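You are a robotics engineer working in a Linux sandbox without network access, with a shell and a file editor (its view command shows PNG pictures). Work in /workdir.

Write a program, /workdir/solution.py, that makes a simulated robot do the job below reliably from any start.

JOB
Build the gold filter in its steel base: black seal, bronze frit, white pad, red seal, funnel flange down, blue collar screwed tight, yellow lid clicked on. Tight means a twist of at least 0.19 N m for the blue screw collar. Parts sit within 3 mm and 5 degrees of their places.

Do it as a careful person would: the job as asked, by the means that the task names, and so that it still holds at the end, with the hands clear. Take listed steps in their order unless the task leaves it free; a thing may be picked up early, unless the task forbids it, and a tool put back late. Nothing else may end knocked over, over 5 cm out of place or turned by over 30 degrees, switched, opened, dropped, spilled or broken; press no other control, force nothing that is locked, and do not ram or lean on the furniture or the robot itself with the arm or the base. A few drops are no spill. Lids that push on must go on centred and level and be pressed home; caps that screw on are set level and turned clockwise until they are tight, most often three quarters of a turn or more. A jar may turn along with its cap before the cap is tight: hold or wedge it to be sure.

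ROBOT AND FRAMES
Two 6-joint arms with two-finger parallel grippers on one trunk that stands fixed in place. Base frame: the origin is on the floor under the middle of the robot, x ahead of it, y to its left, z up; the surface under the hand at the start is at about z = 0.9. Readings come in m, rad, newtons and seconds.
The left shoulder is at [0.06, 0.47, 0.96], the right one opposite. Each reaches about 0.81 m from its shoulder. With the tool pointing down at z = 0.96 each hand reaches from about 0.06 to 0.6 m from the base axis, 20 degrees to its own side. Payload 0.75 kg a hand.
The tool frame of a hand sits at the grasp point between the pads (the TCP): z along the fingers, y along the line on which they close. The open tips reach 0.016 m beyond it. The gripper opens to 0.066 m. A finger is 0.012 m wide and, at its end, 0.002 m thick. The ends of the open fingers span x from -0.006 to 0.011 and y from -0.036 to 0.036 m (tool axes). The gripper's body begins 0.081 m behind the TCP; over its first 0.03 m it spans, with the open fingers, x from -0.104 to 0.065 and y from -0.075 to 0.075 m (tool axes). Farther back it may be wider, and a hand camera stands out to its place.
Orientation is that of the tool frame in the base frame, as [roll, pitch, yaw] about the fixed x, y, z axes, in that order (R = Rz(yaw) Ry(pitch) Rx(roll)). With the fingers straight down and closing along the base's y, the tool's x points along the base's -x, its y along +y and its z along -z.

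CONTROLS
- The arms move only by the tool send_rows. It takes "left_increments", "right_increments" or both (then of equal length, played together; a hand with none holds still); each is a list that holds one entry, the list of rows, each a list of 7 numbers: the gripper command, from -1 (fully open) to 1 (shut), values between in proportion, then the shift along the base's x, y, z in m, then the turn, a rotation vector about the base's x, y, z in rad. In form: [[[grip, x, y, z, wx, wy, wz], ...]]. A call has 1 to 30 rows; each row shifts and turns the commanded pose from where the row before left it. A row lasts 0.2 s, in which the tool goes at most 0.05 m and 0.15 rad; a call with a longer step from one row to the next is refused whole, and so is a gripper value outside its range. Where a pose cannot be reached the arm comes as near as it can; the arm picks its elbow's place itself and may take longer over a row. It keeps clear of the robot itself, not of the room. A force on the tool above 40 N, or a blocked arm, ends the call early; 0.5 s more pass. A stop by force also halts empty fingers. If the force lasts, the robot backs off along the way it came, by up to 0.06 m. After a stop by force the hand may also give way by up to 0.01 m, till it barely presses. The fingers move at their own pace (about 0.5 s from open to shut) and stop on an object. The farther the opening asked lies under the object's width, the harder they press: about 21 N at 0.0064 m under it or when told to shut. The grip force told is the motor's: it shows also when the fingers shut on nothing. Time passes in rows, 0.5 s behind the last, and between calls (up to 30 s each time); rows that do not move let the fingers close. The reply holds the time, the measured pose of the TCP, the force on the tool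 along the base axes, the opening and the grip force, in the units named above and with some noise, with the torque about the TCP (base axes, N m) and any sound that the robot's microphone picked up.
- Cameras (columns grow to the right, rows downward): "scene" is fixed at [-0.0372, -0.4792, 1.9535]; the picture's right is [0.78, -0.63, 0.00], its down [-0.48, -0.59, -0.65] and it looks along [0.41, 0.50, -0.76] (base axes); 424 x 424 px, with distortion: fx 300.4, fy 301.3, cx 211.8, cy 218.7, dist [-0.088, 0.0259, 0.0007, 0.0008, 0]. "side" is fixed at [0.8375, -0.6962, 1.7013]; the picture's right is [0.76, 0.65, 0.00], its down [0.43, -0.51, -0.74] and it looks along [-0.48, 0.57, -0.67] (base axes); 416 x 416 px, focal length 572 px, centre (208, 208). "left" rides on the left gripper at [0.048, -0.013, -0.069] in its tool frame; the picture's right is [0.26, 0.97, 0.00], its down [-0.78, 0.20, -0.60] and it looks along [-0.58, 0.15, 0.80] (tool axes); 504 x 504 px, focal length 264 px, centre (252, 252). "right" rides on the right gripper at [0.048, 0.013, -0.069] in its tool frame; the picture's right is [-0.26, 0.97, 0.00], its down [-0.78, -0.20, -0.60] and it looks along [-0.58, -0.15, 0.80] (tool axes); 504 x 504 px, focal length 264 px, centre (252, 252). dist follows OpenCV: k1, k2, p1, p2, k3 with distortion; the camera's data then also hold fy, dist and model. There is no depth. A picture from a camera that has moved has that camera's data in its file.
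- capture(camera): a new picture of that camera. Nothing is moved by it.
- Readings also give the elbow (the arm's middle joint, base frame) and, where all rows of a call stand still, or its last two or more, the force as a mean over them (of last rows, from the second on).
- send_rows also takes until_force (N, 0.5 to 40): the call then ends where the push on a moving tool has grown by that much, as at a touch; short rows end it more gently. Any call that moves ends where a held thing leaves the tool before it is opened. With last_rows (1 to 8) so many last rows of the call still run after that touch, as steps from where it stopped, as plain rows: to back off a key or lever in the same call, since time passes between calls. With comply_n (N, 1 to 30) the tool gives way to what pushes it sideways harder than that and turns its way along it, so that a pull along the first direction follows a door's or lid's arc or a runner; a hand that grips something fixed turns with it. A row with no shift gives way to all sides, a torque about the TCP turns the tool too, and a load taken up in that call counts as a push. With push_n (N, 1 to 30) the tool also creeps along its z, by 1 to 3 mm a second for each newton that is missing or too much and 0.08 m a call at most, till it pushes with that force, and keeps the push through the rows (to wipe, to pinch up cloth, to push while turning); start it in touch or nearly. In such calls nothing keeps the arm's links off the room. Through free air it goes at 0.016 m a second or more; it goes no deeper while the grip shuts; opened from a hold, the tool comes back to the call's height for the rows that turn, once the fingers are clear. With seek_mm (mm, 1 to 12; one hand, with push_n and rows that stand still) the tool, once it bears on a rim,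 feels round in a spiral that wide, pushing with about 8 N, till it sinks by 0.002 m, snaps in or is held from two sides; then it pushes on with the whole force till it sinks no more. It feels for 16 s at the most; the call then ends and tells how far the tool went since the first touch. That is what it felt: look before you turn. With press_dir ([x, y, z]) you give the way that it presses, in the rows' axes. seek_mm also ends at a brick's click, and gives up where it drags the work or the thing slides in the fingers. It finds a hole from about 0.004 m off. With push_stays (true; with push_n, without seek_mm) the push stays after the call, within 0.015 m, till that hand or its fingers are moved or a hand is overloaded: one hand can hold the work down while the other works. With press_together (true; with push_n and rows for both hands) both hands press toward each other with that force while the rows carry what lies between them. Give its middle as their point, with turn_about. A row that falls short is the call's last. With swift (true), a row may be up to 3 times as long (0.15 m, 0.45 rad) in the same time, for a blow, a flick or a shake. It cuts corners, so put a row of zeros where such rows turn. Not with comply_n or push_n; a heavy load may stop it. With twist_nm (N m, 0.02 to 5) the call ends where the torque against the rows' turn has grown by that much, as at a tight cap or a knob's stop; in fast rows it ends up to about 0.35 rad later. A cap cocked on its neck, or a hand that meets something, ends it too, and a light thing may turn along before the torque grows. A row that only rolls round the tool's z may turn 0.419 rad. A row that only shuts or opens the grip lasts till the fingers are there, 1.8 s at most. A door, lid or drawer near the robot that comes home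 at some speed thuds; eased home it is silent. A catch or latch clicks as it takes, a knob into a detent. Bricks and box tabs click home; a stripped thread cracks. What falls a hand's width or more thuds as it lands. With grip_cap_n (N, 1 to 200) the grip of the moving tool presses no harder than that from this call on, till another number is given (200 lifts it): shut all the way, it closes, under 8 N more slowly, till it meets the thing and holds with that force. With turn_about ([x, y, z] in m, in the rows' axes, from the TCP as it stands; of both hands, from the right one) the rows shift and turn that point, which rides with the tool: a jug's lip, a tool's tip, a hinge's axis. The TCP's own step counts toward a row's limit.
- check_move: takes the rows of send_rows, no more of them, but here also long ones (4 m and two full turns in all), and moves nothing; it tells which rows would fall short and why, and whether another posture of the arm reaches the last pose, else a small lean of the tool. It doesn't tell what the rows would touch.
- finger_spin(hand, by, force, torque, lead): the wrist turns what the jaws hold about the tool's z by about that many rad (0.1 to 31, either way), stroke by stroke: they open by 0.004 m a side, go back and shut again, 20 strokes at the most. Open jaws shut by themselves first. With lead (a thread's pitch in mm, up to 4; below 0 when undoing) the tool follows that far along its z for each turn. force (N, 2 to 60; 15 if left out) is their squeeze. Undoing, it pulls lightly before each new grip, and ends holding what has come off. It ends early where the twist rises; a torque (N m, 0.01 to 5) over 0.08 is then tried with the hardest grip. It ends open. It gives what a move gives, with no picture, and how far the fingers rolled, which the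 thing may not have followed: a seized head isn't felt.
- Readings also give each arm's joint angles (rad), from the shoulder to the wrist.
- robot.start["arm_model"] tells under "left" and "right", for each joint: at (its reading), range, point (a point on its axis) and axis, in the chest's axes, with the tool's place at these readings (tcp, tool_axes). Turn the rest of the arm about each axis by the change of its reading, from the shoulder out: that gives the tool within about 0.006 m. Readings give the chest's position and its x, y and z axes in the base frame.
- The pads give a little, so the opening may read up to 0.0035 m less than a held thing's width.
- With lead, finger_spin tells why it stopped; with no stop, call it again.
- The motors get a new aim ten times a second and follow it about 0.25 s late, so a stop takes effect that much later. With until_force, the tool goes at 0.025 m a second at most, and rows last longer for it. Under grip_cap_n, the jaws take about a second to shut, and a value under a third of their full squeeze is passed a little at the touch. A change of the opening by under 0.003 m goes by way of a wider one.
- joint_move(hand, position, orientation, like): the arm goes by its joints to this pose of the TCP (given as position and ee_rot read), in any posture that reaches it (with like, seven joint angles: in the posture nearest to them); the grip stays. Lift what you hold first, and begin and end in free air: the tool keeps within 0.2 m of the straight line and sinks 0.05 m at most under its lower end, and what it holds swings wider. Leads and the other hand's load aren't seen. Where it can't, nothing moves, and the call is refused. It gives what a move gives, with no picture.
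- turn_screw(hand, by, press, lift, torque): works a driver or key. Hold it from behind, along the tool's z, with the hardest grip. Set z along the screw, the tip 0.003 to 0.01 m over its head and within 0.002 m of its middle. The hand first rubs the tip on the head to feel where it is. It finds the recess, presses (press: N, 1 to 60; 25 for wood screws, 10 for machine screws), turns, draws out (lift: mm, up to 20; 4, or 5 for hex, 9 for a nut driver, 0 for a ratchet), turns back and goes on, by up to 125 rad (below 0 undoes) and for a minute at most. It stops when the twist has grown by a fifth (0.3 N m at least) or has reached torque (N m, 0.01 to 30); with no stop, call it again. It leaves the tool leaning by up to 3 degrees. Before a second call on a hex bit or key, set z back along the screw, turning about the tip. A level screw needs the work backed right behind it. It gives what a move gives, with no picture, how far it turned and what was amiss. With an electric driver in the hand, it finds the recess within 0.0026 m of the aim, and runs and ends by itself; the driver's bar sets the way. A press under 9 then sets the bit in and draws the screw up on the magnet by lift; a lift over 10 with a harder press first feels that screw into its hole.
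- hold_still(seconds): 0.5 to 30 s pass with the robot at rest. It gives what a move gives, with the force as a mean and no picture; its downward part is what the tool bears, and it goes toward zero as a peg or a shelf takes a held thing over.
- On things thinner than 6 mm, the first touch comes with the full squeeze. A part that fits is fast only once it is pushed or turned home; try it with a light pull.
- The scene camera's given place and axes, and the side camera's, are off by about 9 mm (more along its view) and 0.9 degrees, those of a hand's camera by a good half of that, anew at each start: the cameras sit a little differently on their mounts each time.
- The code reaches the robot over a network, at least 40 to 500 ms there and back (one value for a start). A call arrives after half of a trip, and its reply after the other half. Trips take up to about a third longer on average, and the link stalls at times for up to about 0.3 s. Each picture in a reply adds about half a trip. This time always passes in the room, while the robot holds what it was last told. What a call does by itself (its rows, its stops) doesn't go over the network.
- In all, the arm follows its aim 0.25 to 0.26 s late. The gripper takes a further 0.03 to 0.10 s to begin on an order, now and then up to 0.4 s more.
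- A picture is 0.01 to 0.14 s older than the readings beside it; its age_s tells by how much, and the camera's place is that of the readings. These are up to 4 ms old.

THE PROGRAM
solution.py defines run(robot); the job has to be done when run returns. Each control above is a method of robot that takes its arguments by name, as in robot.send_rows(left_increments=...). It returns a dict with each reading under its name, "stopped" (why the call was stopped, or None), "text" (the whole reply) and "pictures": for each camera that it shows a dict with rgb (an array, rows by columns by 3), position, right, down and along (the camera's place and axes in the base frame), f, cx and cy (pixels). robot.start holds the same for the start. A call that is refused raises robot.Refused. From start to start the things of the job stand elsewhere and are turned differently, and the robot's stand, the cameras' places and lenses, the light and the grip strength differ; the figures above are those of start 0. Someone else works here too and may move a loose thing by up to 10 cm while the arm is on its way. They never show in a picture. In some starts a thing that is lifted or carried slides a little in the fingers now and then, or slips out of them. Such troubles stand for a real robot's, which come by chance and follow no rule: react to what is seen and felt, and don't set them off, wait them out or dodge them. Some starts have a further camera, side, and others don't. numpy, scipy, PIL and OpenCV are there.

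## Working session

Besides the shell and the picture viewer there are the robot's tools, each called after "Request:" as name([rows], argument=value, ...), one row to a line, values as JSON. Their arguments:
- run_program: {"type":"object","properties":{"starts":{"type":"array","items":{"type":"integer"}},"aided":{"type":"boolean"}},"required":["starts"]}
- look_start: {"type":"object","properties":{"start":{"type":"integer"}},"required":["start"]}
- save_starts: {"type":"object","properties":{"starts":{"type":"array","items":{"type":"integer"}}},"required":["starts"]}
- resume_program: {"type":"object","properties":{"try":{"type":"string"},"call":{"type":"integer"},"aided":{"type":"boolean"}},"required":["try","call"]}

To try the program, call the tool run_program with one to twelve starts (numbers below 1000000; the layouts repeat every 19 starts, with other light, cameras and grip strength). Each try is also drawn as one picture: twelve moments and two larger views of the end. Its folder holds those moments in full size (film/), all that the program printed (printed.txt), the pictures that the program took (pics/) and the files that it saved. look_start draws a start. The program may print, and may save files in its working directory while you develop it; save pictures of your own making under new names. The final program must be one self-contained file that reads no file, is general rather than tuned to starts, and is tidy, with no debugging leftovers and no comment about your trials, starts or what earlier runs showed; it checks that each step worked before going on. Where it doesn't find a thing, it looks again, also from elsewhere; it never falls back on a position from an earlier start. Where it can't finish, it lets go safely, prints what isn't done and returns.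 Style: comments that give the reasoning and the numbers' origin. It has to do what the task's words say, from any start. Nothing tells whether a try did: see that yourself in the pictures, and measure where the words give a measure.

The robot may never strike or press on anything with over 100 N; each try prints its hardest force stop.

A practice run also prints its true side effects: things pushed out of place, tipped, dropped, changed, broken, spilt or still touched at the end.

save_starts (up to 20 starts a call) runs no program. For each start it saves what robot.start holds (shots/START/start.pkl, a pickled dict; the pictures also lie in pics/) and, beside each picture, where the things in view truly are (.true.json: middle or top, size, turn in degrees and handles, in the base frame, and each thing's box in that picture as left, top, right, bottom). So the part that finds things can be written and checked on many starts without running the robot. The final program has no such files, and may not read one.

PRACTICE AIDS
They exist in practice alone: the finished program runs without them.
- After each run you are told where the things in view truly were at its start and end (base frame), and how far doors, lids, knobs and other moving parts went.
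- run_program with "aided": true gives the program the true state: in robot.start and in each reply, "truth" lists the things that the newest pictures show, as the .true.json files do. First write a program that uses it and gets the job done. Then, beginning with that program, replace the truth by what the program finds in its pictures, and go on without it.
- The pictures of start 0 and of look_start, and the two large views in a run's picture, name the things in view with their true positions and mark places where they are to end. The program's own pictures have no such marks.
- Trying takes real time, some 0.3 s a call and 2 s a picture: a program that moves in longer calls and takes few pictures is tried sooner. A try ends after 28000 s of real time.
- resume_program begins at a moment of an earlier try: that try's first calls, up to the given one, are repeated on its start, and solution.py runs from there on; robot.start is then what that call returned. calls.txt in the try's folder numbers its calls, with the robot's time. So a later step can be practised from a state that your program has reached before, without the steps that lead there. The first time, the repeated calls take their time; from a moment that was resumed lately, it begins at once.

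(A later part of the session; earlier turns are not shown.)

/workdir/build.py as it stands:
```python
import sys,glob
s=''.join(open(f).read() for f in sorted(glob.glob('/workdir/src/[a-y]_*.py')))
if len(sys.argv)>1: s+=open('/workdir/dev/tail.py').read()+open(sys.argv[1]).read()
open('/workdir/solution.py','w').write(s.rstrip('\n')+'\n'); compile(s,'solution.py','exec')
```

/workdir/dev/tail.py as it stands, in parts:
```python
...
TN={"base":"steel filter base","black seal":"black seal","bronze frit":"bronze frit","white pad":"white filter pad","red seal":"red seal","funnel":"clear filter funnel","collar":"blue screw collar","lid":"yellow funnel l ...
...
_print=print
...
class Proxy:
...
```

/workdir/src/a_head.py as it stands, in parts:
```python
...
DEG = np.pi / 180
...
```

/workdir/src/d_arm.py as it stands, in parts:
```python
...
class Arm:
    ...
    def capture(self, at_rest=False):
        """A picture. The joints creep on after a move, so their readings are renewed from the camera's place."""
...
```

```bash
cd /workdir && for s in 7 9 4; do echo == $s; sed -n '/MARK .screw/,$p' runs/020_start$s/detail.txt | grep -E "push_n|base .*TRUE|twist|MARK" | cut -c1-170 | awk '{ if ($0 ~ /base/) { n=index($0,"TRUE"); print "      " substr($0,n) } else print }' | uniq | head -75; done
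```

```text
== 7
MARK 'screw' call 252 t 403.4 {'args': (np.float64(0.8142021207419787), np.float64(0.3490658503988659))}
   [253] send_rows r 9 {'twist_nm': 0.3, 'push_n': 8} p [0.4456, -0.0586, 0.9754] F [-8.5, -9.4, 9.7] Mz 0.08 w 0.0554
      TRUE [0.437, -0.065, 0.93] yaw 113.0 tilt 0
   [263] send_rows r 17 {'twist_nm': 0.3, 'push_n': 8} p [0.45, -0.0582, 0.9743] F [-5.0, -6.9, 9.9] Mz 0.06 w 0.0554
      TRUE [0.437, -0.065, 0.93] yaw 113.0 tilt 0
   [275] send_rows r 17 {'twist_nm': 0.3, 'push_n': 8} p [0.4503, -0.0588, 0.973] F [0.2, 0.1, 15.6] Mz 0.07 w 0.0554
      TRUE [0.436, -0.066, 0.93] yaw 113.0 tilt 0
   [287] send_rows r 17 {'twist_nm': 0.3, 'push_n': 8} p [0.4492, -0.0591, 0.9728] F [-8.1, -9.3, 10.4] Mz 0.11 w 0.0554
      TRUE [0.436, -0.066, 0.93] yaw 113.0 tilt 0
   [297] send_rows r 17 {'twist_nm': 0.3, 'push_n': 8} p [0.4471, -0.059, 0.98] F [-7.7, -8.4, 11.0] Mz 0.09 w 0.0556
      TRUE [0.436, -0.066, 0.93] yaw 113.0 tilt 0
   [309] send_rows r 17 {'twist_nm': 0.3, 'push_n': 8} p [0.4452, -0.0597, 0.9706] F [-5.1, -4.9, 10.1] Mz 0.07 w 0.0554
      TRUE [0.436, -0.066, 0.93] yaw 113.0 tilt 0
   [320] send_rows r 17 {'twist_nm': 0.3, 'push_n': 8} p [0.4469, -0.0593, 0.9692] F [-5.5, -5.8, 8.9] Mz 0.07 w 0.0554
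      TRUE [0.436, -0.066, 0.93] yaw 113.0 tilt 0
   [330] send_rows r 17 {'twist_nm': 0.3, 'push_n': 8} p [0.4465, -0.0605, 0.9718] F [-7.2, -7.7, 9.6] Mz 0.08 w 0.0554
      TRUE [0.435, -0.067, 0.93] yaw 113.0 tilt 0
   [341] send_rows r 17 {'twist_nm': 0.3, 'push_n': 8} p [0.4479, -0.061, 0.9546] F [-5.0, -7.0, 4.3] Mz 0.05 w 0.0536
      TRUE [0.434, -0.067, 0.93] yaw 112.0 tilt 0
   [351] send_rows r 17 {'twist_nm': 0.3, 'push_n': 8} p [0.4567, -0.0696, 0.9524] F [1.9, -3.4, 3.4] Mz 0.1 w 0.0515
      TRUE [0.43, -0.073, 0.93] yaw 96.0 tilt 0
      TRUE [0.432, -0.072, 0.93] yaw 100.0 tilt 0
   [360] send_rows r 17 {'twist_nm': 0.3, 'push_n': 8} p [0.4684, -0.0853, 0.968] F [7.7, -2.5, 7.9] Mz 0.04 w 0.0307
      TRUE [0.425, -0.085, 0.93] yaw 75.0 tilt 0
      TRUE [0.426, -0.077, 0.93] yaw 82.0 tilt 0
   [369] send_rows r 17 {'twist_nm': 0.3, 'push_n': 8} p [0.4354, -0.055, 0.9691] F [-3.1, -2.8, 0.3] Mz -0.2 w 0.0491 stopped in row 4 (right hand): the torque grew by t
   [370] send_rows r 4 {'push_n': 8} p [0.4372, -0.0527, 0.9679] F [7.3, 8.6, 10.1] Mz 0.13 w 0.0463
   twist 0.13 954
   [371] send_rows r 4 {'push_n': 8} p [0.4379, -0.0541, 0.9678] F [6.1, 6.9, 11.2] Mz 0.55 w 0.0463
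   twist 0.55 958
   [372] send_rows r 4 {'push_n': 8} p [0.4392, -0.0558, 0.9676] F [0.2, -0.9, 3.9] Mz 0.62 w 0.0463
   twist 0.62 963
   [373] send_rows r 4 {'push_n': 8} p [0.4406, -0.058, 0.9672] F [1.0, -0.2, 8.6] Mz 0.67 w 0.0463
   twist 0.67 969
      TRUE [0.423, -0.079, 0.93] yaw 70.0 tilt 0
MARK 'lid' call 376 t 653.2 {}
      TRUE [0.423, -0.079, 0.93] yaw 70.0 tilt 0
== 9
MARK 'screw' call 226 t 338.9 {'args': (np.float64(0.8220853937412691), np.float64(0.6283185307179586))}
   [227] send_rows r 8 {'twist_nm': 0.3, 'push_n': 8} p [0.4875, -0.0048, 0.9721] F [-5.0, -7.8, 10.7] Mz 0.08 w 0.0559
      TRUE [0.477, 0.005, 0.93] yaw 67.0 tilt 0
   [239] send_rows r 14 {'twist_nm': 0.3, 'push_n': 8} p [0.4898, -0.0028, 0.9781] F [-8.2, -9.8, 8.4] Mz 0.08 w 0.0556
      TRUE [0.477, 0.005, 0.93] yaw 67.0 tilt 0
   [251] send_rows r 14 {'twist_nm': 0.3, 'push_n': 8} p [0.4873, -0.0037, 0.9749] F [-6.3, -8.4, 9.6] Mz 0.05 w 0.0556
      TRUE [0.477, 0.005, 0.93] yaw 67.0 tilt 0
   [262] send_rows r 14 {'twist_nm': 0.3, 'push_n': 8} p [0.4884, -0.0037, 0.9709] F [-5.6, -7.7, 7.6] Mz 0.09 w 0.0556
      TRUE [0.477, 0.005, 0.93] yaw 67.0 tilt 0
   [271] send_rows r 14 {'twist_nm': 0.3, 'push_n': 8} p [0.4882, -0.0034, 0.9735] F [-7.7, -10.1, 9.2] Mz 0.05 w 0.0556
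      TRUE [0.477, 0.005, 0.93] yaw 67.0 tilt 0
   [283] send_rows r 14 {'twist_nm': 0.3, 'push_n': 8} p [0.488, -0.0037, 0.9684] F [-4.8, -6.9, 6.2] Mz 0.08 w 0.0554
      TRUE [0.477, 0.005, 0.93] yaw 67.0 tilt 0
   [293] send_rows r 14 {'twist_nm': 0.3, 'push_n': 8} p [0.487, -0.0043, 0.9702] F [-7.2, -9.4, 8.2] Mz 0.08 w 0.0556
      TRUE [0.477, 0.004, 0.93] yaw 67.0 tilt 0
   [305] send_rows r 14 {'twist_nm': 0.3, 'push_n': 8} p [0.4868, -0.0045, 0.9687] F [-0.5, -0.5, 8.6] Mz 0.05 w 0.0555
      TRUE [0.477, 0.004, 0.93] yaw 67.0 tilt 0
   [316] send_rows r 14 {'twist_nm': 0.3, 'push_n': 8} p [0.4882, -0.004, 0.9716] F [-9.7, -11.0, 10.2] Mz 0.04 w 0.0556
      TRUE [0.477, 0.004, 0.93] yaw 67.0 tilt 0
   [326] send_rows r 14 {'twist_nm': 0.3, 'push_n': 8} p [0.487, -0.0045, 0.9699] F [-4.5, -4.1, 10.3] Mz 0.03 w 0.0556
      TRUE [0.477, 0.004, 0.93] yaw 67.0 tilt 0
   [338] send_rows r 14 {'twist_nm': 0.3, 'push_n': 8} p [0.4881, -0.0039, 0.9677] F [-4.3, -7.0, 7.2] Mz 0.33 w 0.0558
      TRUE [0.477, 0.004, 0.93] yaw 67.0 tilt 0
   [348] send_rows r 14 {'twist_nm': 0.3, 'push_n': 8} p [0.4864, -0.0053, 0.9705] F [-0.4, 1.1, 0.0] Mz -0.18 w 0.0559 stopped in row 5 (right hand): the torque grew by 
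   [349] send_rows r 4 {'push_n': 8} p [0.4869, -0.004, 0.9694] F [5.1, 3.4, 8.0] Mz 0.32 w 0.0563
   twist 0.32 748
   [350] send_rows r 4 {'push_n': 8} p [0.4876, -0.0035, 0.9671] F [4.3, 3.1, 7.7] Mz 0.11 w 0.0564
   twist 0.11 755
   [351] send_rows r 4 {'push_n': 8} p [0.488, -0.0036, 0.9649] F [5.5, 5.2, 7.1] Mz 0.09 w 0.0558
   twist 0.09 761
   [352] send_rows r 4 {'push_n': 8} p [0.4881, -0.0037, 0.9635] F [1.9, 1.9, 10.6] Mz 0.3 w 0.0556
   twist 0.3 766
   [353] send_rows r 4 {'push_n': 8} p [0.4877, -0.0041, 0.9632] F [0.2, -1.0, 6.3] Mz 0.46 w 0.0556
   twist 0.46 772
   [354] send_rows r 4 {'push_n': 8} p [0.4891, -0.0041, 0.9622] F [1.8, 1.3, 9.0] Mz 0.46 w 0.0559
   twist 0.46 777
      TRUE [0.475, 0.003, 0.93] yaw 62.0 tilt 0
MARK 'lid' call 357 t 576.0 {}
      TRUE [0.475, 0.003, 0.93] yaw 62.0 tilt 0
MARK 'above lid' call 379 t 608.2 {'stance': (np.float64(0.8218483735705897), np.float64(0.6283185307179586))}
      TRUE [0.475, 0.003, 0.93] yaw 62.0 tilt 0
   [390] send_rows r 8 {'push_n': 5} p [0.4841, -0.0077, 1.0289] F [3.4, 3.9, 2.4] Mz 0.0 w 0.0464
      TRUE [0.475, 0.003, 0.93] yaw 62.0 tilt 0
   [392] send_rows r 8 {'push_n': 12} p [0.485, -0.007, 1.0244] F [2.5, 3.5, 10.1] Mz -0.01 w 0.0464
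   [393] send_rows r 8 {'push_n': 15} p [0.4856, -0.0066, 1.0223] F [2.2, 1.2, 14.3] Mz -0.03 w 0.0462 heard: snap
      TRUE [0.475, 0.003, 0.93] yaw 62.0 tilt 0
== 4
```

```bash
cd /workdir && cat > dev/y1.py <<'E'
def run(robot):
    px = Proxy(robot)
    def st(tag, r):
        c = px.capture(camera='right')
        T = px.truth
        b, k = T[TN['base']], T[TN['collar']]
        _print(tag, 'yaw %.1f' % np.degrees(r['right_ee_rot'][2] % (2*np.pi)), 'z', r['right_position'][2], 'F', r.get('right_mean force', r['right_wrist_force']), 'M', r['right_moment'][2], 'w', r['right_gripper_width'], r['right_grasp_force'], '| base', b['yaw'], b['centre'][:2], 'collar', k['yaw'], 'rel', (k['yaw'] - b['yaw']) % 360, (r['stopped'] or '')[:40])
    Z = [1, 0, 0, 0, 0, 0, 0]
    r = px.send_rows(right_increments=[[Z]], grip_cap_n=200); st('grip', r)
    def turn(deg, n=1, **k):
        R = Rotation.from_euler('xyz', px.log[-1][3]['right_ee_rot']).as_matrix()
        return px.send_rows(right_increments=[[[1, 0, 0, 0, 0, 0, -deg * DEG / n]] * n + [Z] * 2], turn_about=(R @ [0.0035, 0, 0.011]).tolist(), **k)
    for i in range(22):
        st('step %d' % i, turn(4))
    for i in range(3):
        st('back %d' % i, turn(-3))
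E
python build.py dev/y1.py
```

```text
(no output)
```

Request:
resume_program(try="020_start0", call=257, aided=true)

```text
start 0: the program ran to its end; ended at 455 s after 52 calls; force stops 0; side effects: gf collar is still touched; picture: runs/021_start0/film.png
truly, at the start (base frame, m): steel filter base middle [0.48, -0.163, 0.93], turned -7.0 degrees; black seal middle [0.383, 0.021, 0.916], turned -67.0 degrees; bronze frit middle [0.449, 0.05, 0.917], turned -67.0 degrees; white filter pad middle [0.354, 0.087, 0.916], turned -67.0 degrees; red seal middle [0.421, 0.116, 0.916], turned -67.0 degrees; clear filter funnel middle [0.442, -0.316, 0.93], turned 70.0 degrees; blue screw collar middle [0.274, -0.292, 0.91], turned 30.0 degrees; yellow funnel lid middle [0.334, -0.125, 0.906], turned 96.0 degrees; disc rest middle [0.402, 0.069, 0.907], turned -67.0 degrees; hood light switch middle [0.459, 0.25, 1.3], turned to 14.0 degrees (shut -14.0, open 14.0); waste bottle cap middle [0.665, 0.015, 1.064], turned -90.0 degrees; memory module middle [0.612, -0.345, 0.905], turned -85.0 degrees; waste bottle middle [0.665, 0.015, 0.986], turned -90.0 degrees; wash bottle middle [0.676, 0.125, 1.005], turned -30.0 degrees; short stir bar middle [0.674, -0.135, 0.908], turned -82.0 degrees; intake tray middle [0.645, -0.35, 0.916], turned -86.0 degrees
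truly, at the end (base frame, m): steel filter base middle [0.481, -0.163, 0.93], turned -43.0 degrees; black seal middle [0.473, -0.171, 0.945], turned -128.0 degrees; bronze frit middle [0.474, -0.172, 0.949], turned -119.0 degrees; white filter pad middle [0.475, -0.171, 0.952], turned -129.0 degrees; red seal middle [0.473, -0.172, 0.955], turned -125.0 degrees; clear filter funnel middle [0.473, -0.172, 0.986], turned 49.0 degrees; blue screw collar middle [0.474, -0.171, 0.96], turned -12.0 degrees; yellow funnel lid middle [0.334, -0.125, 0.906], turned 96.0 degrees; short stir bar middle [0.674, -0.135, 0.908], turned -82.0 degrees; glass dish middle [0.685, -0.135, 0.907], turned -90.0 degrees; memory module middle [0.612, -0.345, 0.905], turned -85.0 degrees; long stir bar middle [0.696, -0.135, 0.908], turned -102.0 degrees; laptop memory module middle [0.678, -0.305, 0.905], turned -86.0 degrees; intake tray middle [0.645, -0.35, 0.916], turned -86.0 degrees; memory module middle [0.646, -0.352, 0.905], turned -87.0 degrees; disc rest middle [0.402, 0.068, 0.907], turned -67.0 degrees
truly, parts that move: hood light switch turns from -14 (shut) to 14 (open) degrees: 14 at the start, 14 to 14 on the way, 14 at the end; right waste cupboard door turns from 0 (shut) to 108 (open) degrees: 0 at the start, 0 to 0 on the way, 0 at the end
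.9725 F [5.58, 3.19, 0.13] M 0.12 w 0.0551 20.2 | base -7.0 [0.481, -0.163] collar 49.0 rel 56.0 
step 5 yaw 237.6 z 0.9725 F [5.8, 3.56, -0.14] M 0.16 w 0.0551 20.3 | base -7.0 [0.481, -0.163] collar 45.0 rel 52.0 
step 6 yaw 234.2 z 0.9725 F [6.23, 3.29, 0.09] M 0.22 w 0.0551 20.5 | base -7.0 [0.481, -0.163] collar 42.0 rel 49.0 
step 7 yaw 229.0 z 0.9725 F [5.68, 3.59, 0.08] M 0.03 w 0.0551 20.6 | base -7.0 [0.481, -0.163] collar 36.0 rel 43.0 
step 8 yaw 224.9 z 0.9725 F [6.27, 4.38, 0.0] M 0.06 w 0.0551 20.6 | base -7.0 [0.481, -0.163] collar 32.0 rel 39.0 
step 9 yaw 222.2 z 0.9726 F [4.06, 2.16, -0.37] M 0.2 w 0.0551 20.5 | base -8.0 [0.481, -0.163] collar 30.0 rel 38.0 
step 10 yaw 219.0 z 0.9725 F [4.62, 2.6, 0.18] M 0.35 w 0.0551 20.9 | base -9.0 [0.481, -0.163] collar 26.0 rel 35.0 
step 11 yaw 214.5 z 0.9725 F [1.71, 0.63, -0.33] M 0.3 w 0.0551 20.5 | base -10.0 [0.48, -0.163] collar 22.0 rel 32.0 
step 12 yaw 209.7 z 0.9726 F [-3.47, -2.26, -3.29] M 0.13 w 0.0551 21.0 | base -15.0 [0.48, -0.163] collar 17.0 rel 32.0 
step 13 yaw 207.6 z 0.9725 F [3.99, 2.14, 0.26] M 0.47 w 0.0551 20.4 | base -16.0 [0.48, -0.163] collar 15.0 rel 31.0 
step 14 yaw 202.5 z 0.9725 F [-2.67, -1.47, -1.25] M 0.23 w 0.0551 20.6 | base -21.0 [0.48, -0.163] collar 10.0 rel 31.0 
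step 15 yaw 199.5 z 0.9725 F [3.08, 2.39, 0.26] M 0.39 w 0.0551 20.7 | base -24.0 [0.481, -0.163] collar 7.0 rel 31.0 
step 16 yaw 194.1 z 0.9726 F [-3.1, -1.18, -1.59] M 0.15 w 0.0551 20.9 | base -29.0 [0.48, -0.163] collar 2.0 rel 31.0 
step 17 yaw 191.5 z 0.9725 F [-0.17, 0.84, -0.47] M 0.38 w 0.0551 20.1 | base -31.0 [0.48, -0.163] collar -1.0 rel 30.0 
step 18 yaw 186.3 z 0.9726 F [-3.13, -1.19, -3.22] M 0.14 w 0.0551 20.6 | base -37.0 [0.481, -0.163] collar -6.0 rel 31.0 
step 19 yaw 183.1 z 0.9726 F [-2.07, -0.35, -1.88] M 0.24 w 0.0551 20.0 | base -40.0 [0.482, -0.163] collar -9.0 rel 31.0 
step 20 yaw 178.5 z 0.9726 F [-5.95, -1.85, -3.49] M 0.13 w 0.0551 21.2 | base -44.0 [0.48, -0.163] collar -14.0 rel 30.0 
step 21 yaw 174.9 z 0.9728 F [-0.55, 1.8, -0.27] M 0.24 w 0.0551 21.1 | base -48.0 [0.48, -0.162] collar -17.0 rel 31.0 
back 0 yaw 175.2 z 0.9728 F [-2.33, 1.38, -0.38] M -0.17 w 0.0551 20.9 | base -48.0 [0.48, -0.162] collar -17.0 rel 31.0 
back 1 yaw 177.6 z 0.9726 F [-1.3, 1.34, -1.43] M -0.2 w 0.0551 20.7 | base -45.0 [0.481, -0.163] collar -15.0 rel 30.0 
back 2 yaw 180.2 z 0.9725 F [0.81, 2.5, -0.74] M -0.3 w 0.0551 20.3 | base -43.0 [0.481, -0.163] collar -12.0 rel 31.0
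```

```bash
cd /workdir && head -8 runs/021_start0/printed.txt; cat runs/021_start0/calls.txt | sed -n '255,275p' | cut -c1-200
```

```text
grip yaw 260.7 z 0.9726 F [4.83, 3.52, 0.05] M 0.01 w 0.0551 19.8 | base -7.0 [0.481, -0.163] collar 68.0 rel 75.0 
step 0 yaw 257.1 z 0.9726 F [5.56, 3.23, -0.09] M 0.08 w 0.0551 20.9 | base -7.0 [0.481, -0.163] collar 65.0 rel 72.0 
step 1 yaw 253.1 z 0.9726 F [6.82, 4.05, -0.19] M 0.05 w 0.0551 19.8 | base -7.0 [0.481, -0.163] collar 61.0 rel 68.0 
step 2 yaw 249.1 z 0.9726 F [1.92, 0.98, -2.01] M 0.06 w 0.0551 20.6 | base -7.0 [0.481, -0.163] collar 57.0 rel 64.0 
step 3 yaw 245.2 z 0.9726 F [5.71, 3.44, 0.03] M 0.03 w 0.0551 20.5 | base -7.0 [0.481, -0.163] collar 53.0 rel 60.0 
step 4 yaw 241.3 z 0.9725 F [5.58, 3.19, 0.13] M 0.12 w 0.0551 20.2 | base -7.0 [0.481, -0.163] collar 49.0 rel 56.0 
step 5 yaw 237.6 z 0.9725 F [5.8, 3.56, -0.14] M 0.16 w 0.0551 20.3 | base -7.0 [0.481, -0.163] collar 45.0 rel 52.0 
step 6 yaw 234.2 z 0.9725 F [6.23, 3.29, 0.09] M 0.22 w 0.0551 20.5 | base -7.0 [0.481, -0.163] collar 42.0 rel 49.0 
255 407.9 s send_rows
256 409.7 s send_rows
257 411.6 s send_rows
258 412.5 s send_rows
259 412.7 s capture
260 414.2 s send_rows
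261 414.4 s capture
262 415.9 s send_rows
263 416.1 s capture
264 417.5 s send_rows
265 417.8 s capture
266 419.2 s send_rows
267 419.4 s capture
268 420.9 s send_rows
269 421.1 s capture
270 422.5 s send_rows
271 422.8 s capture
272 424.2 s send_rows
273 424.5 s capture
274 425.9 s send_rows
275 426.1 s capture
```

```bash
cd /workdir && cat > dev/y2.py <<'E'
def run(robot):
    px = Proxy(robot)
    def st(tag, r):
        c = px.capture(camera='right')
        T = px.truth
        b, k = T[TN['base']], T[TN['collar']]
        _print(tag, 'yaw %.1f' % np.degrees(r['right_ee_rot'][2] % (2*np.pi)), 'z', r['right_position'][2], 'Fz', r['right_wrist_force'][2], 'M', r['right_moment'][2], 'w', r['right_gripper_width'], '| base', b['yaw'], 'rel', (k['yaw'] - b['yaw']) % 360, (r['stopped'] or '')[:70].replace('(right hand): the torque', ''))
    Z = [1, 0, 0, 0, 0, 0, 0]
    r = px.send_rows(right_increments=[[Z]], grip_cap_n=200); st('grip', r)
    def turn(deg, n=1, wait=0, **k):
        R = Rotation.from_euler('xyz', px.log[-1][3]['right_ee_rot']).as_matrix()
        return px.send_rows(right_increments=[[[Z] * wait + [[1, 0, 0, 0, 0, 0, -deg * DEG / n]] * n][0]], turn_about=(R @ [0.0035, 0, 0.011]).tolist(), **k)
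    def regrip():
        px.send_rows(right_increments=[[[-1, 0, 0, 0, 0, 0, 0]]]); return px.send_rows(right_increments=[[Z]])
    for th, deg in ((0.05, 30), (0.05, 30), (0.1, 25), (0.15, 15), (0.19, 12), (0.22, 12), (0.25, 12), (0.3, 12)):
        r = turn(deg, deg, twist_nm=th); st('th %.2f' % th, r); regrip()
    for th, deg in ((0.25, 12), (0.3, 12), (0.35, 12), (0.4, 12)):
        r = turn(deg, deg, 8, twist_nm=th, push_n=6, press_dir=[0, 0, -1]); st('push th %.2f' % th, r); regrip()
E
python build.py dev/y2.py
```

```text
(no output)
```

Request:
resume_program(try="020_start0", call=257, aided=true)

```text
start 0: the program ran to its end; ended at 489 s after 50 calls; force stops 0; side effects: gf collar is still touched; picture: runs/022_start0/film.png
truly, at the start (base frame, m): steel filter base middle [0.48, -0.163, 0.93], turned -7.0 degrees; black seal middle [0.383, 0.021, 0.916], turned -67.0 degrees; bronze frit middle [0.449, 0.05, 0.917], turned -67.0 degrees; white filter pad middle [0.354, 0.087, 0.916], turned -67.0 degrees; red seal middle [0.421, 0.116, 0.916], turned -67.0 degrees; clear filter funnel middle [0.442, -0.316, 0.93], turned 70.0 degrees; blue screw collar middle [0.274, -0.292, 0.91], turned 30.0 degrees; yellow funnel lid middle [0.334, -0.125, 0.906], turned 96.0 degrees; disc rest middle [0.402, 0.069, 0.907], turned -67.0 degrees; hood light switch middle [0.459, 0.25, 1.3], turned to 14.0 degrees (shut -14.0, open 14.0); waste bottle cap middle [0.665, 0.015, 1.064], turned -90.0 degrees; memory module middle [0.612, -0.345, 0.905], turned -85.0 degrees; waste bottle middle [0.665, 0.015, 0.986], turned -90.0 degrees; wash bottle middle [0.676, 0.125, 1.005], turned -30.0 degrees; short stir bar middle [0.674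, -0.135, 0.908], turned -82.0 degrees; intake tray middle [0.645, -0.35, 0.916], turned -86.0 degrees
truly, at the end (base frame, m): steel filter base middle [0.48, -0.164, 0.93], turned -9.0 degrees; white filter pad middle [0.479, -0.174, 0.952], turned -95.0 degrees; red seal middle [0.478, -0.175, 0.955], turned -92.0 degrees; clear filter funnel middle [0.478, -0.175, 0.986], turned 82.0 degrees; blue screw collar middle [0.479, -0.174, 0.96], turned 22.0 degrees; yellow funnel lid middle [0.334, -0.125, 0.906], turned 96.0 degrees; short stir bar middle [0.674, -0.135, 0.908], turned -82.0 degrees; glass dish middle [0.685, -0.135, 0.907], turned -90.0 degrees; long stir bar middle [0.696, -0.135, 0.908], turned -102.0 degrees; memory module middle [0.612, -0.345, 0.905], turned -85.0 degrees; laptop memory module middle [0.678, -0.305, 0.905], turned -86.0 degrees; intake tray middle [0.645, -0.35, 0.916], turned -86.0 degrees; memory module middle [0.646, -0.352, 0.905], turned -87.0 degrees; waste bottle middle [0.665, 0.015, 0.986], turned -90.0 degrees; disc rest middle [0.402, 0.068, 0.907], turned -67.0 degrees; waste bottle cap middle [0.665, 0.015, 1.064], turned -90.0 degrees
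truly, parts that move: hood light switch turns from -14 (shut) to 14 (open) degrees: 14 at the start, 14 to 14 on the way, 14 at the end
grip yaw 260.7 z 0.9726 Fz 0.8 M 0.01 w 0.0551 | base -7.0 rel 75.0 
th 0.05 yaw 241.6 z 0.9725 Fz 6.8 M -0.07 w 0.0551 | base -7.0 rel 56.0 stopped in row 21  grew by the amount asked; t
th 0.05 yaw 240.7 z 0.9725 Fz 7.9 M -0.12 w 0.0551 | base -7.0 rel 55.0 stopped in row 4  grew by the amount asked; th
th 0.10 yaw 239.4 z 0.9727 Fz 4.4 M 0.02 w 0.0551 | base -7.0 rel 54.0 stopped in row 4  grew by the amount asked; th
th 0.15 yaw 235.6 z 0.9717 Fz 3.3 M -0.02 w 0.0551 | base -7.0 rel 50.0 stopped in row 6  grew by the amount asked; th
th 0.19 yaw 225.5 z 0.9711 Fz 0.8 M 0.18 w 0.0551 | base -7.0 rel 40.0 
th 0.22 yaw 223.4 z 0.9713 Fz 3.4 M -0.08 w 0.0551 | base -7.0 rel 39.0 stopped in row 4  grew by the amount asked; th
th 0.25 yaw 221.5 z 0.9706 Fz 3.0 M 0.02 w 0.0551 | base -8.0 rel 38.0 stopped in row 6  grew by the amount asked; th
th 0.30 yaw 220.1 z 0.9704 Fz 3.6 M -0.06 w 0.0551 | base -9.0 rel 38.0 stopped in row 5  grew by the amount asked; th
push th 0.25 yaw 219.9 z 0.9704 Fz 5.8 M 0.05 w 0.0551 | base -9.0 rel 38.0 stopped in row 12  grew by the amount asked; t
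push th 0.30 yaw 219.5 z 0.9701 Fz 3.1 M 0.03 w 0.0551 | base -9.0 rel 37.0 stopped in row 12  grew by the amount asked; t
push th 0.35 yaw 213.3 z 0.9698 Fz 2.7 M 0.06 w 0.0551 | base -9.0 rel 31.0 stopped in row 20  grew by the amount asked; t
push th 0.40 yaw 213.3 z 0.9696 Fz 1.7 M 0.06 w 0.0551 | base -9.0 rel 31.0 stopped in row 12  grew by the amount asked; t
```

```bash
cd /workdir && cat > dev/y3.py <<'E'
def run(robot):
    px = Proxy(robot)
    def st(tag, r):
        c = px.capture(camera='right')
        T = px.truth
        b, k = T[TN['base']], T[TN['collar']]
        R = Rotation.from_euler('xyz', r['right_ee_rot']).as_matrix()
        _print(tag, 'f %.1f' % np.degrees(np.arctan2(-R[0,1], R[1,1])), 'z', r['right_position'][2], 'Fz', r['right_wrist_force'][2], 'M', r['right_moment'][2], 'Mt %.2f' % (R[:,2] @ r['right_moment'] / R[2,2]), 'w', r['right_gripper_width'], '| base', b['yaw'], 'rel', (k['yaw'] - b['yaw']) % 360, (r['stopped'] or '')[:70].replace('(right hand): the torque', ''))
    Z = [1, 0, 0, 0, 0, 0, 0]
    r = px.send_rows(right_increments=[[Z]], grip_cap_n=200); st('grip', r)
    def turn(deg, n=1, wait=0, **k):
        R = Rotation.from_euler('xyz', px.log[-1][3]['right_ee_rot']).as_matrix()
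        return px.send_rows(right_increments=[[[1, 0, 0, 0, 0, 0, -deg * DEG / n]] * n + [Z] * wait], turn_about=(R @ [0.0035, 0, 0.011]).tolist(), **k)
    for i in range(15):
        st('%d' % i, turn(6, 3, 0, push_n=5, press_dir=[0, 0, -1]))
E
python build.py dev/y3.py
```

```text
(no output)
```

Request:
resume_program(try="020_start0", call=257, aided=true)

```text
start 0: the program ran to its end; ended at 438 s after 32 calls; force stops 0; side effects: gf collar is still touched; picture: runs/023_start0/film.png
truly, at the start (base frame, m): steel filter base middle [0.48, -0.163, 0.93], turned -7.0 degrees; black seal middle [0.383, 0.021, 0.916], turned -67.0 degrees; bronze frit middle [0.449, 0.05, 0.917], turned -67.0 degrees; white filter pad middle [0.354, 0.087, 0.916], turned -67.0 degrees; red seal middle [0.421, 0.116, 0.916], turned -67.0 degrees; clear filter funnel middle [0.442, -0.316, 0.93], turned 70.0 degrees; blue screw collar middle [0.274, -0.292, 0.91], turned 30.0 degrees; yellow funnel lid middle [0.334, -0.125, 0.906], turned 96.0 degrees; disc rest middle [0.402, 0.069, 0.907], turned -67.0 degrees; hood light switch middle [0.459, 0.25, 1.3], turned to 14.0 degrees (shut -14.0, open 14.0); waste bottle cap middle [0.665, 0.015, 1.064], turned -90.0 degrees; memory module middle [0.612, -0.345, 0.905], turned -85.0 degrees; waste bottle middle [0.665, 0.015, 0.986], turned -90.0 degrees; wash bottle middle [0.676, 0.125, 1.005], turned -30.0 degrees; short stir bar middle [0.674, -0.135, 0.908], turned -82.0 degrees; intake tray middle [0.645, -0.35, 0.916], turned -86.0 degrees
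truly, at the end (base frame, m): steel filter base middle [0.488, -0.165, 0.93], turned -46.0 degrees; white filter pad middle [0.481, -0.173, 0.952], turned -130.0 degrees; red seal middle [0.48, -0.173, 0.955], turned -126.0 degrees; clear filter funnel middle [0.48, -0.173, 0.986], turned 48.0 degrees; blue screw collar middle [0.48, -0.173, 0.96], turned -15.0 degrees; yellow funnel lid middle [0.334, -0.125, 0.906], turned 96.0 degrees; short stir bar middle [0.674, -0.135, 0.908], turned -82.0 degrees; glass dish middle [0.685, -0.135, 0.907], turned -90.0 degrees; memory module middle [0.612, -0.345, 0.905], turned -85.0 degrees; long stir bar middle [0.696, -0.135, 0.908], turned -102.0 degrees; laptop memory module middle [0.678, -0.305, 0.905], turned -86.0 degrees; intake tray middle [0.645, -0.35, 0.916], turned -86.0 degrees; memory module middle [0.646, -0.352, 0.905], turned -87.0 degrees; disc rest middle [0.402, 0.068, 0.907], turned -67.0 degrees; waste bottle middle [0.665, 0.015, 0.986], turned -90.0 degrees; waste bottle cap middle [0.665, 0.015, 1.064], turned -90.0 degrees
truly, parts that move: hood light switch turns from -14 (shut) to 14 (open) degrees: 14 at the start, 14 to 14 on the way, 14 at the end
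grip f 80.7 z 0.9726 Fz 0.8 M 0.01 Mt 0.01 w 0.0551 | base -7.0 rel 75.0 
0 f 74.8 z 0.9725 Fz 4.6 M 0.07 Mt 0.07 w 0.0551 | base -7.0 rel 69.0 
1 f 69.0 z 0.9724 Fz 3.9 M 0.04 Mt 0.04 w 0.0551 | base -7.0 rel 64.0 
2 f 62.7 z 0.9724 Fz 10.8 M 0.06 Mt 0.06 w 0.0551 | base -7.0 rel 57.0 
3 f 57.7 z 0.9723 Fz 3.3 M 0.13 Mt 0.13 w 0.0551 | base -7.0 rel 52.0 
4 f 51.0 z 0.9723 Fz 5.1 M 0.05 Mt 0.05 w 0.0551 | base -7.0 rel 46.0 
5 f 45.3 z 0.9722 Fz 10.5 M 0.03 Mt 0.03 w 0.0551 | base -7.0 rel 40.0 
6 f 41.3 z 0.9721 Fz 3.7 M 0.36 Mt 0.36 w 0.0551 | base -7.0 rel 36.0 
7 f 35.7 z 0.972 Fz 12.1 M 0.44 Mt 0.44 w 0.0551 | base -7.0 rel 30.0 
8 f 30.5 z 0.9719 Fz 5.7 M 0.54 Mt 0.54 w 0.0551 | base -12.0 rel 31.0 
9 f 25.5 z 0.9717 Fz 7.0 M 0.73 Mt 0.73 w 0.0551 | base -16.0 rel 30.0 
10 f 18.5 z 0.9716 Fz 6.5 M 0.57 Mt 0.57 w 0.0551 | base -23.0 rel 31.0 
11 f 12.9 z 0.9715 Fz 6.7 M 0.64 Mt 0.64 w 0.0551 | base -28.0 rel 31.0 
12 f 6.6 z 0.9714 Fz 9.4 M 0.54 Mt 0.54 w 0.0551 | base -34.0 rel 31.0 
13 f 1.0 z 0.9714 Fz 4.3 M 0.65 Mt 0.65 w 0.0555 | base -40.0 rel 31.0 
14 f -5.2 z 0.9713 Fz 6.6 M 0.69 Mt 0.69 w 0.0555 | base -46.0 rel 31.0
```

Request:
resume_program(try="020_start9", call=337, aided=true)

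```text
start 9: the program ran to its end; ended at 570 s after 32 calls; force stops 0; side effects: gf collar is still touched; picture: runs/024_start9/film.png
truly, at the start (base frame, m): steel filter base middle [0.477, 0.005, 0.93], turned 67.0 degrees; black seal middle [0.34, 0.201, 0.916], turned -117.0 degrees; bronze frit middle [0.404, 0.169, 0.917], turned -117.0 degrees; white filter pad middle [0.372, 0.266, 0.916], turned -117.0 degrees; red seal middle [0.436, 0.233, 0.916], turned -117.0 degrees; clear filter funnel middle [0.347, 0.076, 0.93], turned -80.0 degrees; blue screw collar middle [0.505, -0.125, 0.91], turned 103.0 degrees; yellow funnel lid middle [0.373, -0.154, 0.906], turned -64.0 degrees; disc rest middle [0.388, 0.217, 0.907], turned -117.0 degrees; waste bottle cap middle [0.715, 0.115, 1.064], turned -90.0 degrees
truly, at the end (base frame, m): steel filter base middle [0.476, 0.006, 0.93], turned 61.0 degrees; black seal middle [0.486, 0.002, 0.945], turned -160.0 degrees; bronze frit middle [0.485, 0.001, 0.949], turned -98.0 degrees; white filter pad middle [0.486, 0.001, 0.952], turned -134.0 degrees; red seal middle [0.485, 0.001, 0.955], turned -132.0 degrees; clear filter funnel middle [0.485, 0.001, 0.986], turned -78.0 degrees; blue screw collar middle [0.485, 0.001, 0.96], turned 101.0 degrees; yellow funnel lid middle [0.373, -0.154, 0.906], turned -64.0 degrees; disc rest middle [0.388, 0.217, 0.907], turned -117.0 degrees; short stir bar middle [0.724, -0.035, 0.908], turned -82.0 degrees; waste bottle middle [0.715, 0.115, 0.986], turned -90.0 degrees; glass dish middle [0.735, -0.035, 0.907], turned -90.0 degrees; long stir bar middle [0.746, -0.035, 0.908], turned -102.0 degrees; waste bottle cap middle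 [0.715, 0.115, 1.064], turned -90.0 degrees; memory module middle [0.662, -0.245, 0.905], turned -85.0 degrees; laptop memory module middle [0.728, -0.205, 0.905], turned -86.0 degrees
truly, parts that move: left waste cupboard door turns from 0 (shut) to 108 (open) degrees: 0 at the start, 0 to 0 on the way, 0 at the end
grip f 82.6 z 0.9722 Fz 0.5 M 0.0 Mt -0.07 w 0.0556 | base 67.0 rel 113.0 
0 f 76.4 z 0.9718 Fz 4.5 M 0.1 Mt -0.17 w 0.0556 | base 67.0 rel 107.0 
1 f 70.1 z 0.9713 Fz 5.9 M 0.06 Mt -0.27 w 0.0555 | base 67.0 rel 100.0 
2 f 63.8 z 0.9711 Fz 7.0 M 0.08 Mt -0.29 w 0.0555 | base 67.0 rel 94.0 
3 f 57.9 z 0.9707 Fz 7.1 M 0.11 Mt -0.27 w 0.0555 | base 67.0 rel 88.0 
4 f 52.1 z 0.9705 Fz 5.4 M 0.06 Mt -0.25 w 0.0555 | base 67.0 rel 83.0 
5 f 45.9 z 0.9703 Fz 5.6 M 0.07 Mt -0.28 w 0.0555 | base 67.0 rel 77.0 
6 f 39.9 z 0.9698 Fz 9.8 M 0.07 Mt -0.24 w 0.0555 | base 67.0 rel 71.0 
7 f 34.1 z 0.9699 Fz 1.9 M 0.09 Mt -0.29 w 0.0555 | base 67.0 rel 65.0 
8 f 28.5 z 0.9696 Fz 6.1 M 0.19 Mt -0.13 w 0.0555 | base 67.0 rel 60.0 
9 f 22.9 z 0.9696 Fz 7.6 M 0.25 Mt -0.06 w 0.0555 | base 67.0 rel 54.0 
10 f 17.2 z 0.9695 Fz 7.3 M 0.35 Mt 0.04 w 0.0554 | base 67.0 rel 49.0 
11 f 11.6 z 0.9698 Fz 6.6 M 0.38 Mt 0.09 w 0.0554 | base 67.0 rel 43.0 
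12 f 6.8 z 0.9695 Fz 5.8 M 0.61 Mt 0.36 w 0.0554 | base 67.0 rel 40.0 
13 f 1.6 z 0.9694 Fz 6.1 M 0.66 Mt 0.50 w 0.0554 | base 63.0 rel 39.0 
14 f -0.1 z 0.9693 Fz 7.2 M 0.79 Mt 0.69 w 0.0552 | base 61.0 rel 40.0
```

```bash
cd /workdir && cat > dev/y4.py <<'E'
def run(robot):
    px = Proxy(robot)
    def st(tag, r):
        _print(tag.ljust(12), 'p', r['right_position'], 'F', r['right_wrist_force'], 'q', r['right_joint angles'][1], r['right_joint angles'][3], r['right_joint angles'][5], (r['stopped'] or '')[:30])
    S = lambda rows, **k: px.send_rows(right_increments=[rows], **k)
    Z = [1, 0, 0, 0, 0, 0, 0]; O = [-1, 0, 0, 0, 0, 0, 0]
    wig = [[-1, 0, 0, 0, 0, 0, t] for t in (0.1, -0.1, 0, 0)]
    st('grip', S([Z], grip_cap_n=200))
    z0 = px.log[-1][3]['right_position'][2]
    for force, rows in ((3, 8), (8, 8), (14, 8), (8, 20)):
        st('push %d' % force, S([Z] * rows, push_n=force, press_dir=[0, 0, -1]))
        st(' still', px.hold_still(seconds=1))
        st(' open', S([O]))
        st(' wiggle', S(wig))
        for k in range(2):
            dz = z0 - px.log[-1][3]['right_position'][2]
            st(' up %.1f' % (dz * 1000), S([[-1, 0, 0, dz, 0, 0, 0]] + wig))
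        S([Z])
E
python build.py dev/y4.py
```

```text
(no output)
```

Request:
resume_program(try="020_start0", call=257)

```text
start 0: the program ran to its end; ended at 465 s after 29 calls; force stops 0; side effects: gf collar is still touched; picture: runs/025_start0/film.png
truly, at the start (base frame, m): steel filter base middle [0.48, -0.163, 0.93], turned -7.0 degrees; black seal middle [0.383, 0.021, 0.916], turned -67.0 degrees; bronze frit middle [0.449, 0.05, 0.917], turned -67.0 degrees; white filter pad middle [0.354, 0.087, 0.916], turned -67.0 degrees; red seal middle [0.421, 0.116, 0.916], turned -67.0 degrees; clear filter funnel middle [0.442, -0.316, 0.93], turned 70.0 degrees; blue screw collar middle [0.274, -0.292, 0.91], turned 30.0 degrees; yellow funnel lid middle [0.334, -0.125, 0.906], turned 96.0 degrees; disc rest middle [0.402, 0.069, 0.907], turned -67.0 degrees; hood light switch middle [0.459, 0.25, 1.3], turned to 14.0 degrees (shut -14.0, open 14.0); waste bottle cap middle [0.665, 0.015, 1.064], turned -90.0 degrees; memory module middle [0.612, -0.345, 0.905], turned -85.0 degrees; waste bottle middle [0.665, 0.015, 0.986], turned -90.0 degrees; wash bottle middle [0.676, 0.125, 1.005], turned -30.0 degrees; short stir bar middle [0.674, -0.135, 0.908], turned -82.0 degrees; intake tray middle [0.645, -0.35, 0.916], turned -86.0 degrees
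truly, at the end (base frame, m): steel filter base middle [0.48, -0.163, 0.93], turned -8.0 degrees; white filter pad middle [0.479, -0.174, 0.952], turned -94.0 degrees; red seal middle [0.478, -0.175, 0.955], turned -91.0 degrees; clear filter funnel middle [0.478, -0.175, 0.986], turned 84.0 degrees; blue screw collar middle [0.478, -0.174, 0.96], turned 67.0 degrees; yellow funnel lid middle [0.334, -0.125, 0.906], turned 96.0 degrees; short stir bar middle [0.674, -0.135, 0.908], turned -82.0 degrees; glass dish middle [0.685, -0.135, 0.907], turned -90.0 degrees; memory module middle [0.612, -0.345, 0.905], turned -85.0 degrees; long stir bar middle [0.696, -0.135, 0.908], turned -102.0 degrees; laptop memory module middle [0.678, -0.305, 0.905], turned -86.0 degrees; intake tray middle [0.645, -0.35, 0.916], turned -86.0 degrees; memory module middle [0.646, -0.352, 0.905], turned -87.0 degrees; disc rest middle [0.402, 0.068, 0.907], turned -67.0 degrees; waste bottle middle [0.665, 0.015, 0.986], turned -90.0 degrees; waste bottle cap middle [0.665, 0.015, 1.064], turned -90.0 degrees
truly, parts that move: hood light switch turns from -14 (shut) to 14 (open) degrees: 14 at the start, 14 to 14 on the way, 14 at the end
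grip         p [0.4801, -0.1754, 0.9726] F [4.0, 3.0, 0.8] q 0.597 0.983 1.587 
push 3       p [0.4801, -0.1755, 0.9725] F [6.1, 4.4, 2.4] q 0.59 0.995 1.573 
 still       p [0.4801, -0.1755, 0.9725] F [5.4, 3.0, 2.3] q 0.588 0.997 1.573 
 open        p [0.4799, -0.1751, 0.9708] F [2.6, 0.8, 0.5] q 0.588 1.002 1.566 
 wiggle      p [0.4795, -0.1752, 0.9708] F [1.9, 0.8, -0.3] q 0.588 1.002 1.567 
 up 1.8      p [0.4786, -0.1761, 0.9718] F [0.3, 0.2, 0.5] q 0.588 1.0 1.576 
 up 0.8      p [0.4791, -0.1758, 0.972] F [3.6, 2.6, 1.7] q 0.588 1.0 1.573 
push 8       p [0.4798, -0.1764, 0.9719] F [1.4, 0.1, 9.2] q 0.579 1.012 1.559 
 still       p [0.4798, -0.1764, 0.9719] F [2.3, 0.0, 8.7] q 0.579 1.014 1.559 
 open        p [0.4796, -0.1763, 0.9702] F [2.4, 2.1, 0.8] q 0.579 1.019 1.552 
 wiggle      p [0.4793, -0.176, 0.9663] F [1.1, 0.6, 0.1] q 0.579 1.033 1.538 
 up 6.3      p [0.4784, -0.1765, 0.9712] F [-1.3, -0.6, 0.2] q 0.579 1.016 1.56 
 up 1.4      p [0.4784, -0.1764, 0.9727] F [-2.9, -2.3, -1.5] q 0.579 1.011 1.566 
push 14      p [0.4792, -0.1768, 0.9721] F [-0.9, -1.7, 15.9] q 0.562 1.044 1.529 
 still       p [0.4792, -0.1768, 0.9721] F [-1.2, -1.8, 15.4] q 0.562 1.044 1.529 
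 open        p [0.4797, -0.1765, 0.9721] F [3.3, 2.1, 1.6] q 0.56 1.045 1.524 
 wiggle      p [0.4798, -0.1763, 0.9643] F [0.6, 0.2, 1.0] q 0.576 1.045 1.524 
 up 8.3      p [0.4786, -0.1768, 0.9663] F [-0.4, 0.6, 0.9] q 0.578 1.035 1.539 
 up 6.3      p [0.4781, -0.177, 0.9702] F [-2.2, -2.4, -2.6] q 0.578 1.023 1.557 
push 8       p [0.4789, -0.1774, 0.9699] F [-0.2, -0.8, 11.1] q 0.572 1.033 1.543 
 still       p [0.4789, -0.1773, 0.9699] F [0.1, -1.9, 10.3] q 0.571 1.035 1.543 
 open        p [0.4792, -0.177, 0.9698] F [2.8, 3.0, 1.4] q 0.571 1.035 1.539 
 wiggle      p [0.479, -0.1765, 0.966] F [-3.3, -2.5, -0.7] q 0.576 1.038 1.534 
 up 6.6      p [0.4789, -0.1773, 0.9697] F [-3.9, -2.5, -0.1] q 0.578 1.026 1.552 
 up 2.9      p [0.4787, -0.1765, 0.9715] F [0.5, 1.3, -0.1] q 0.578 1.019 1.557
```

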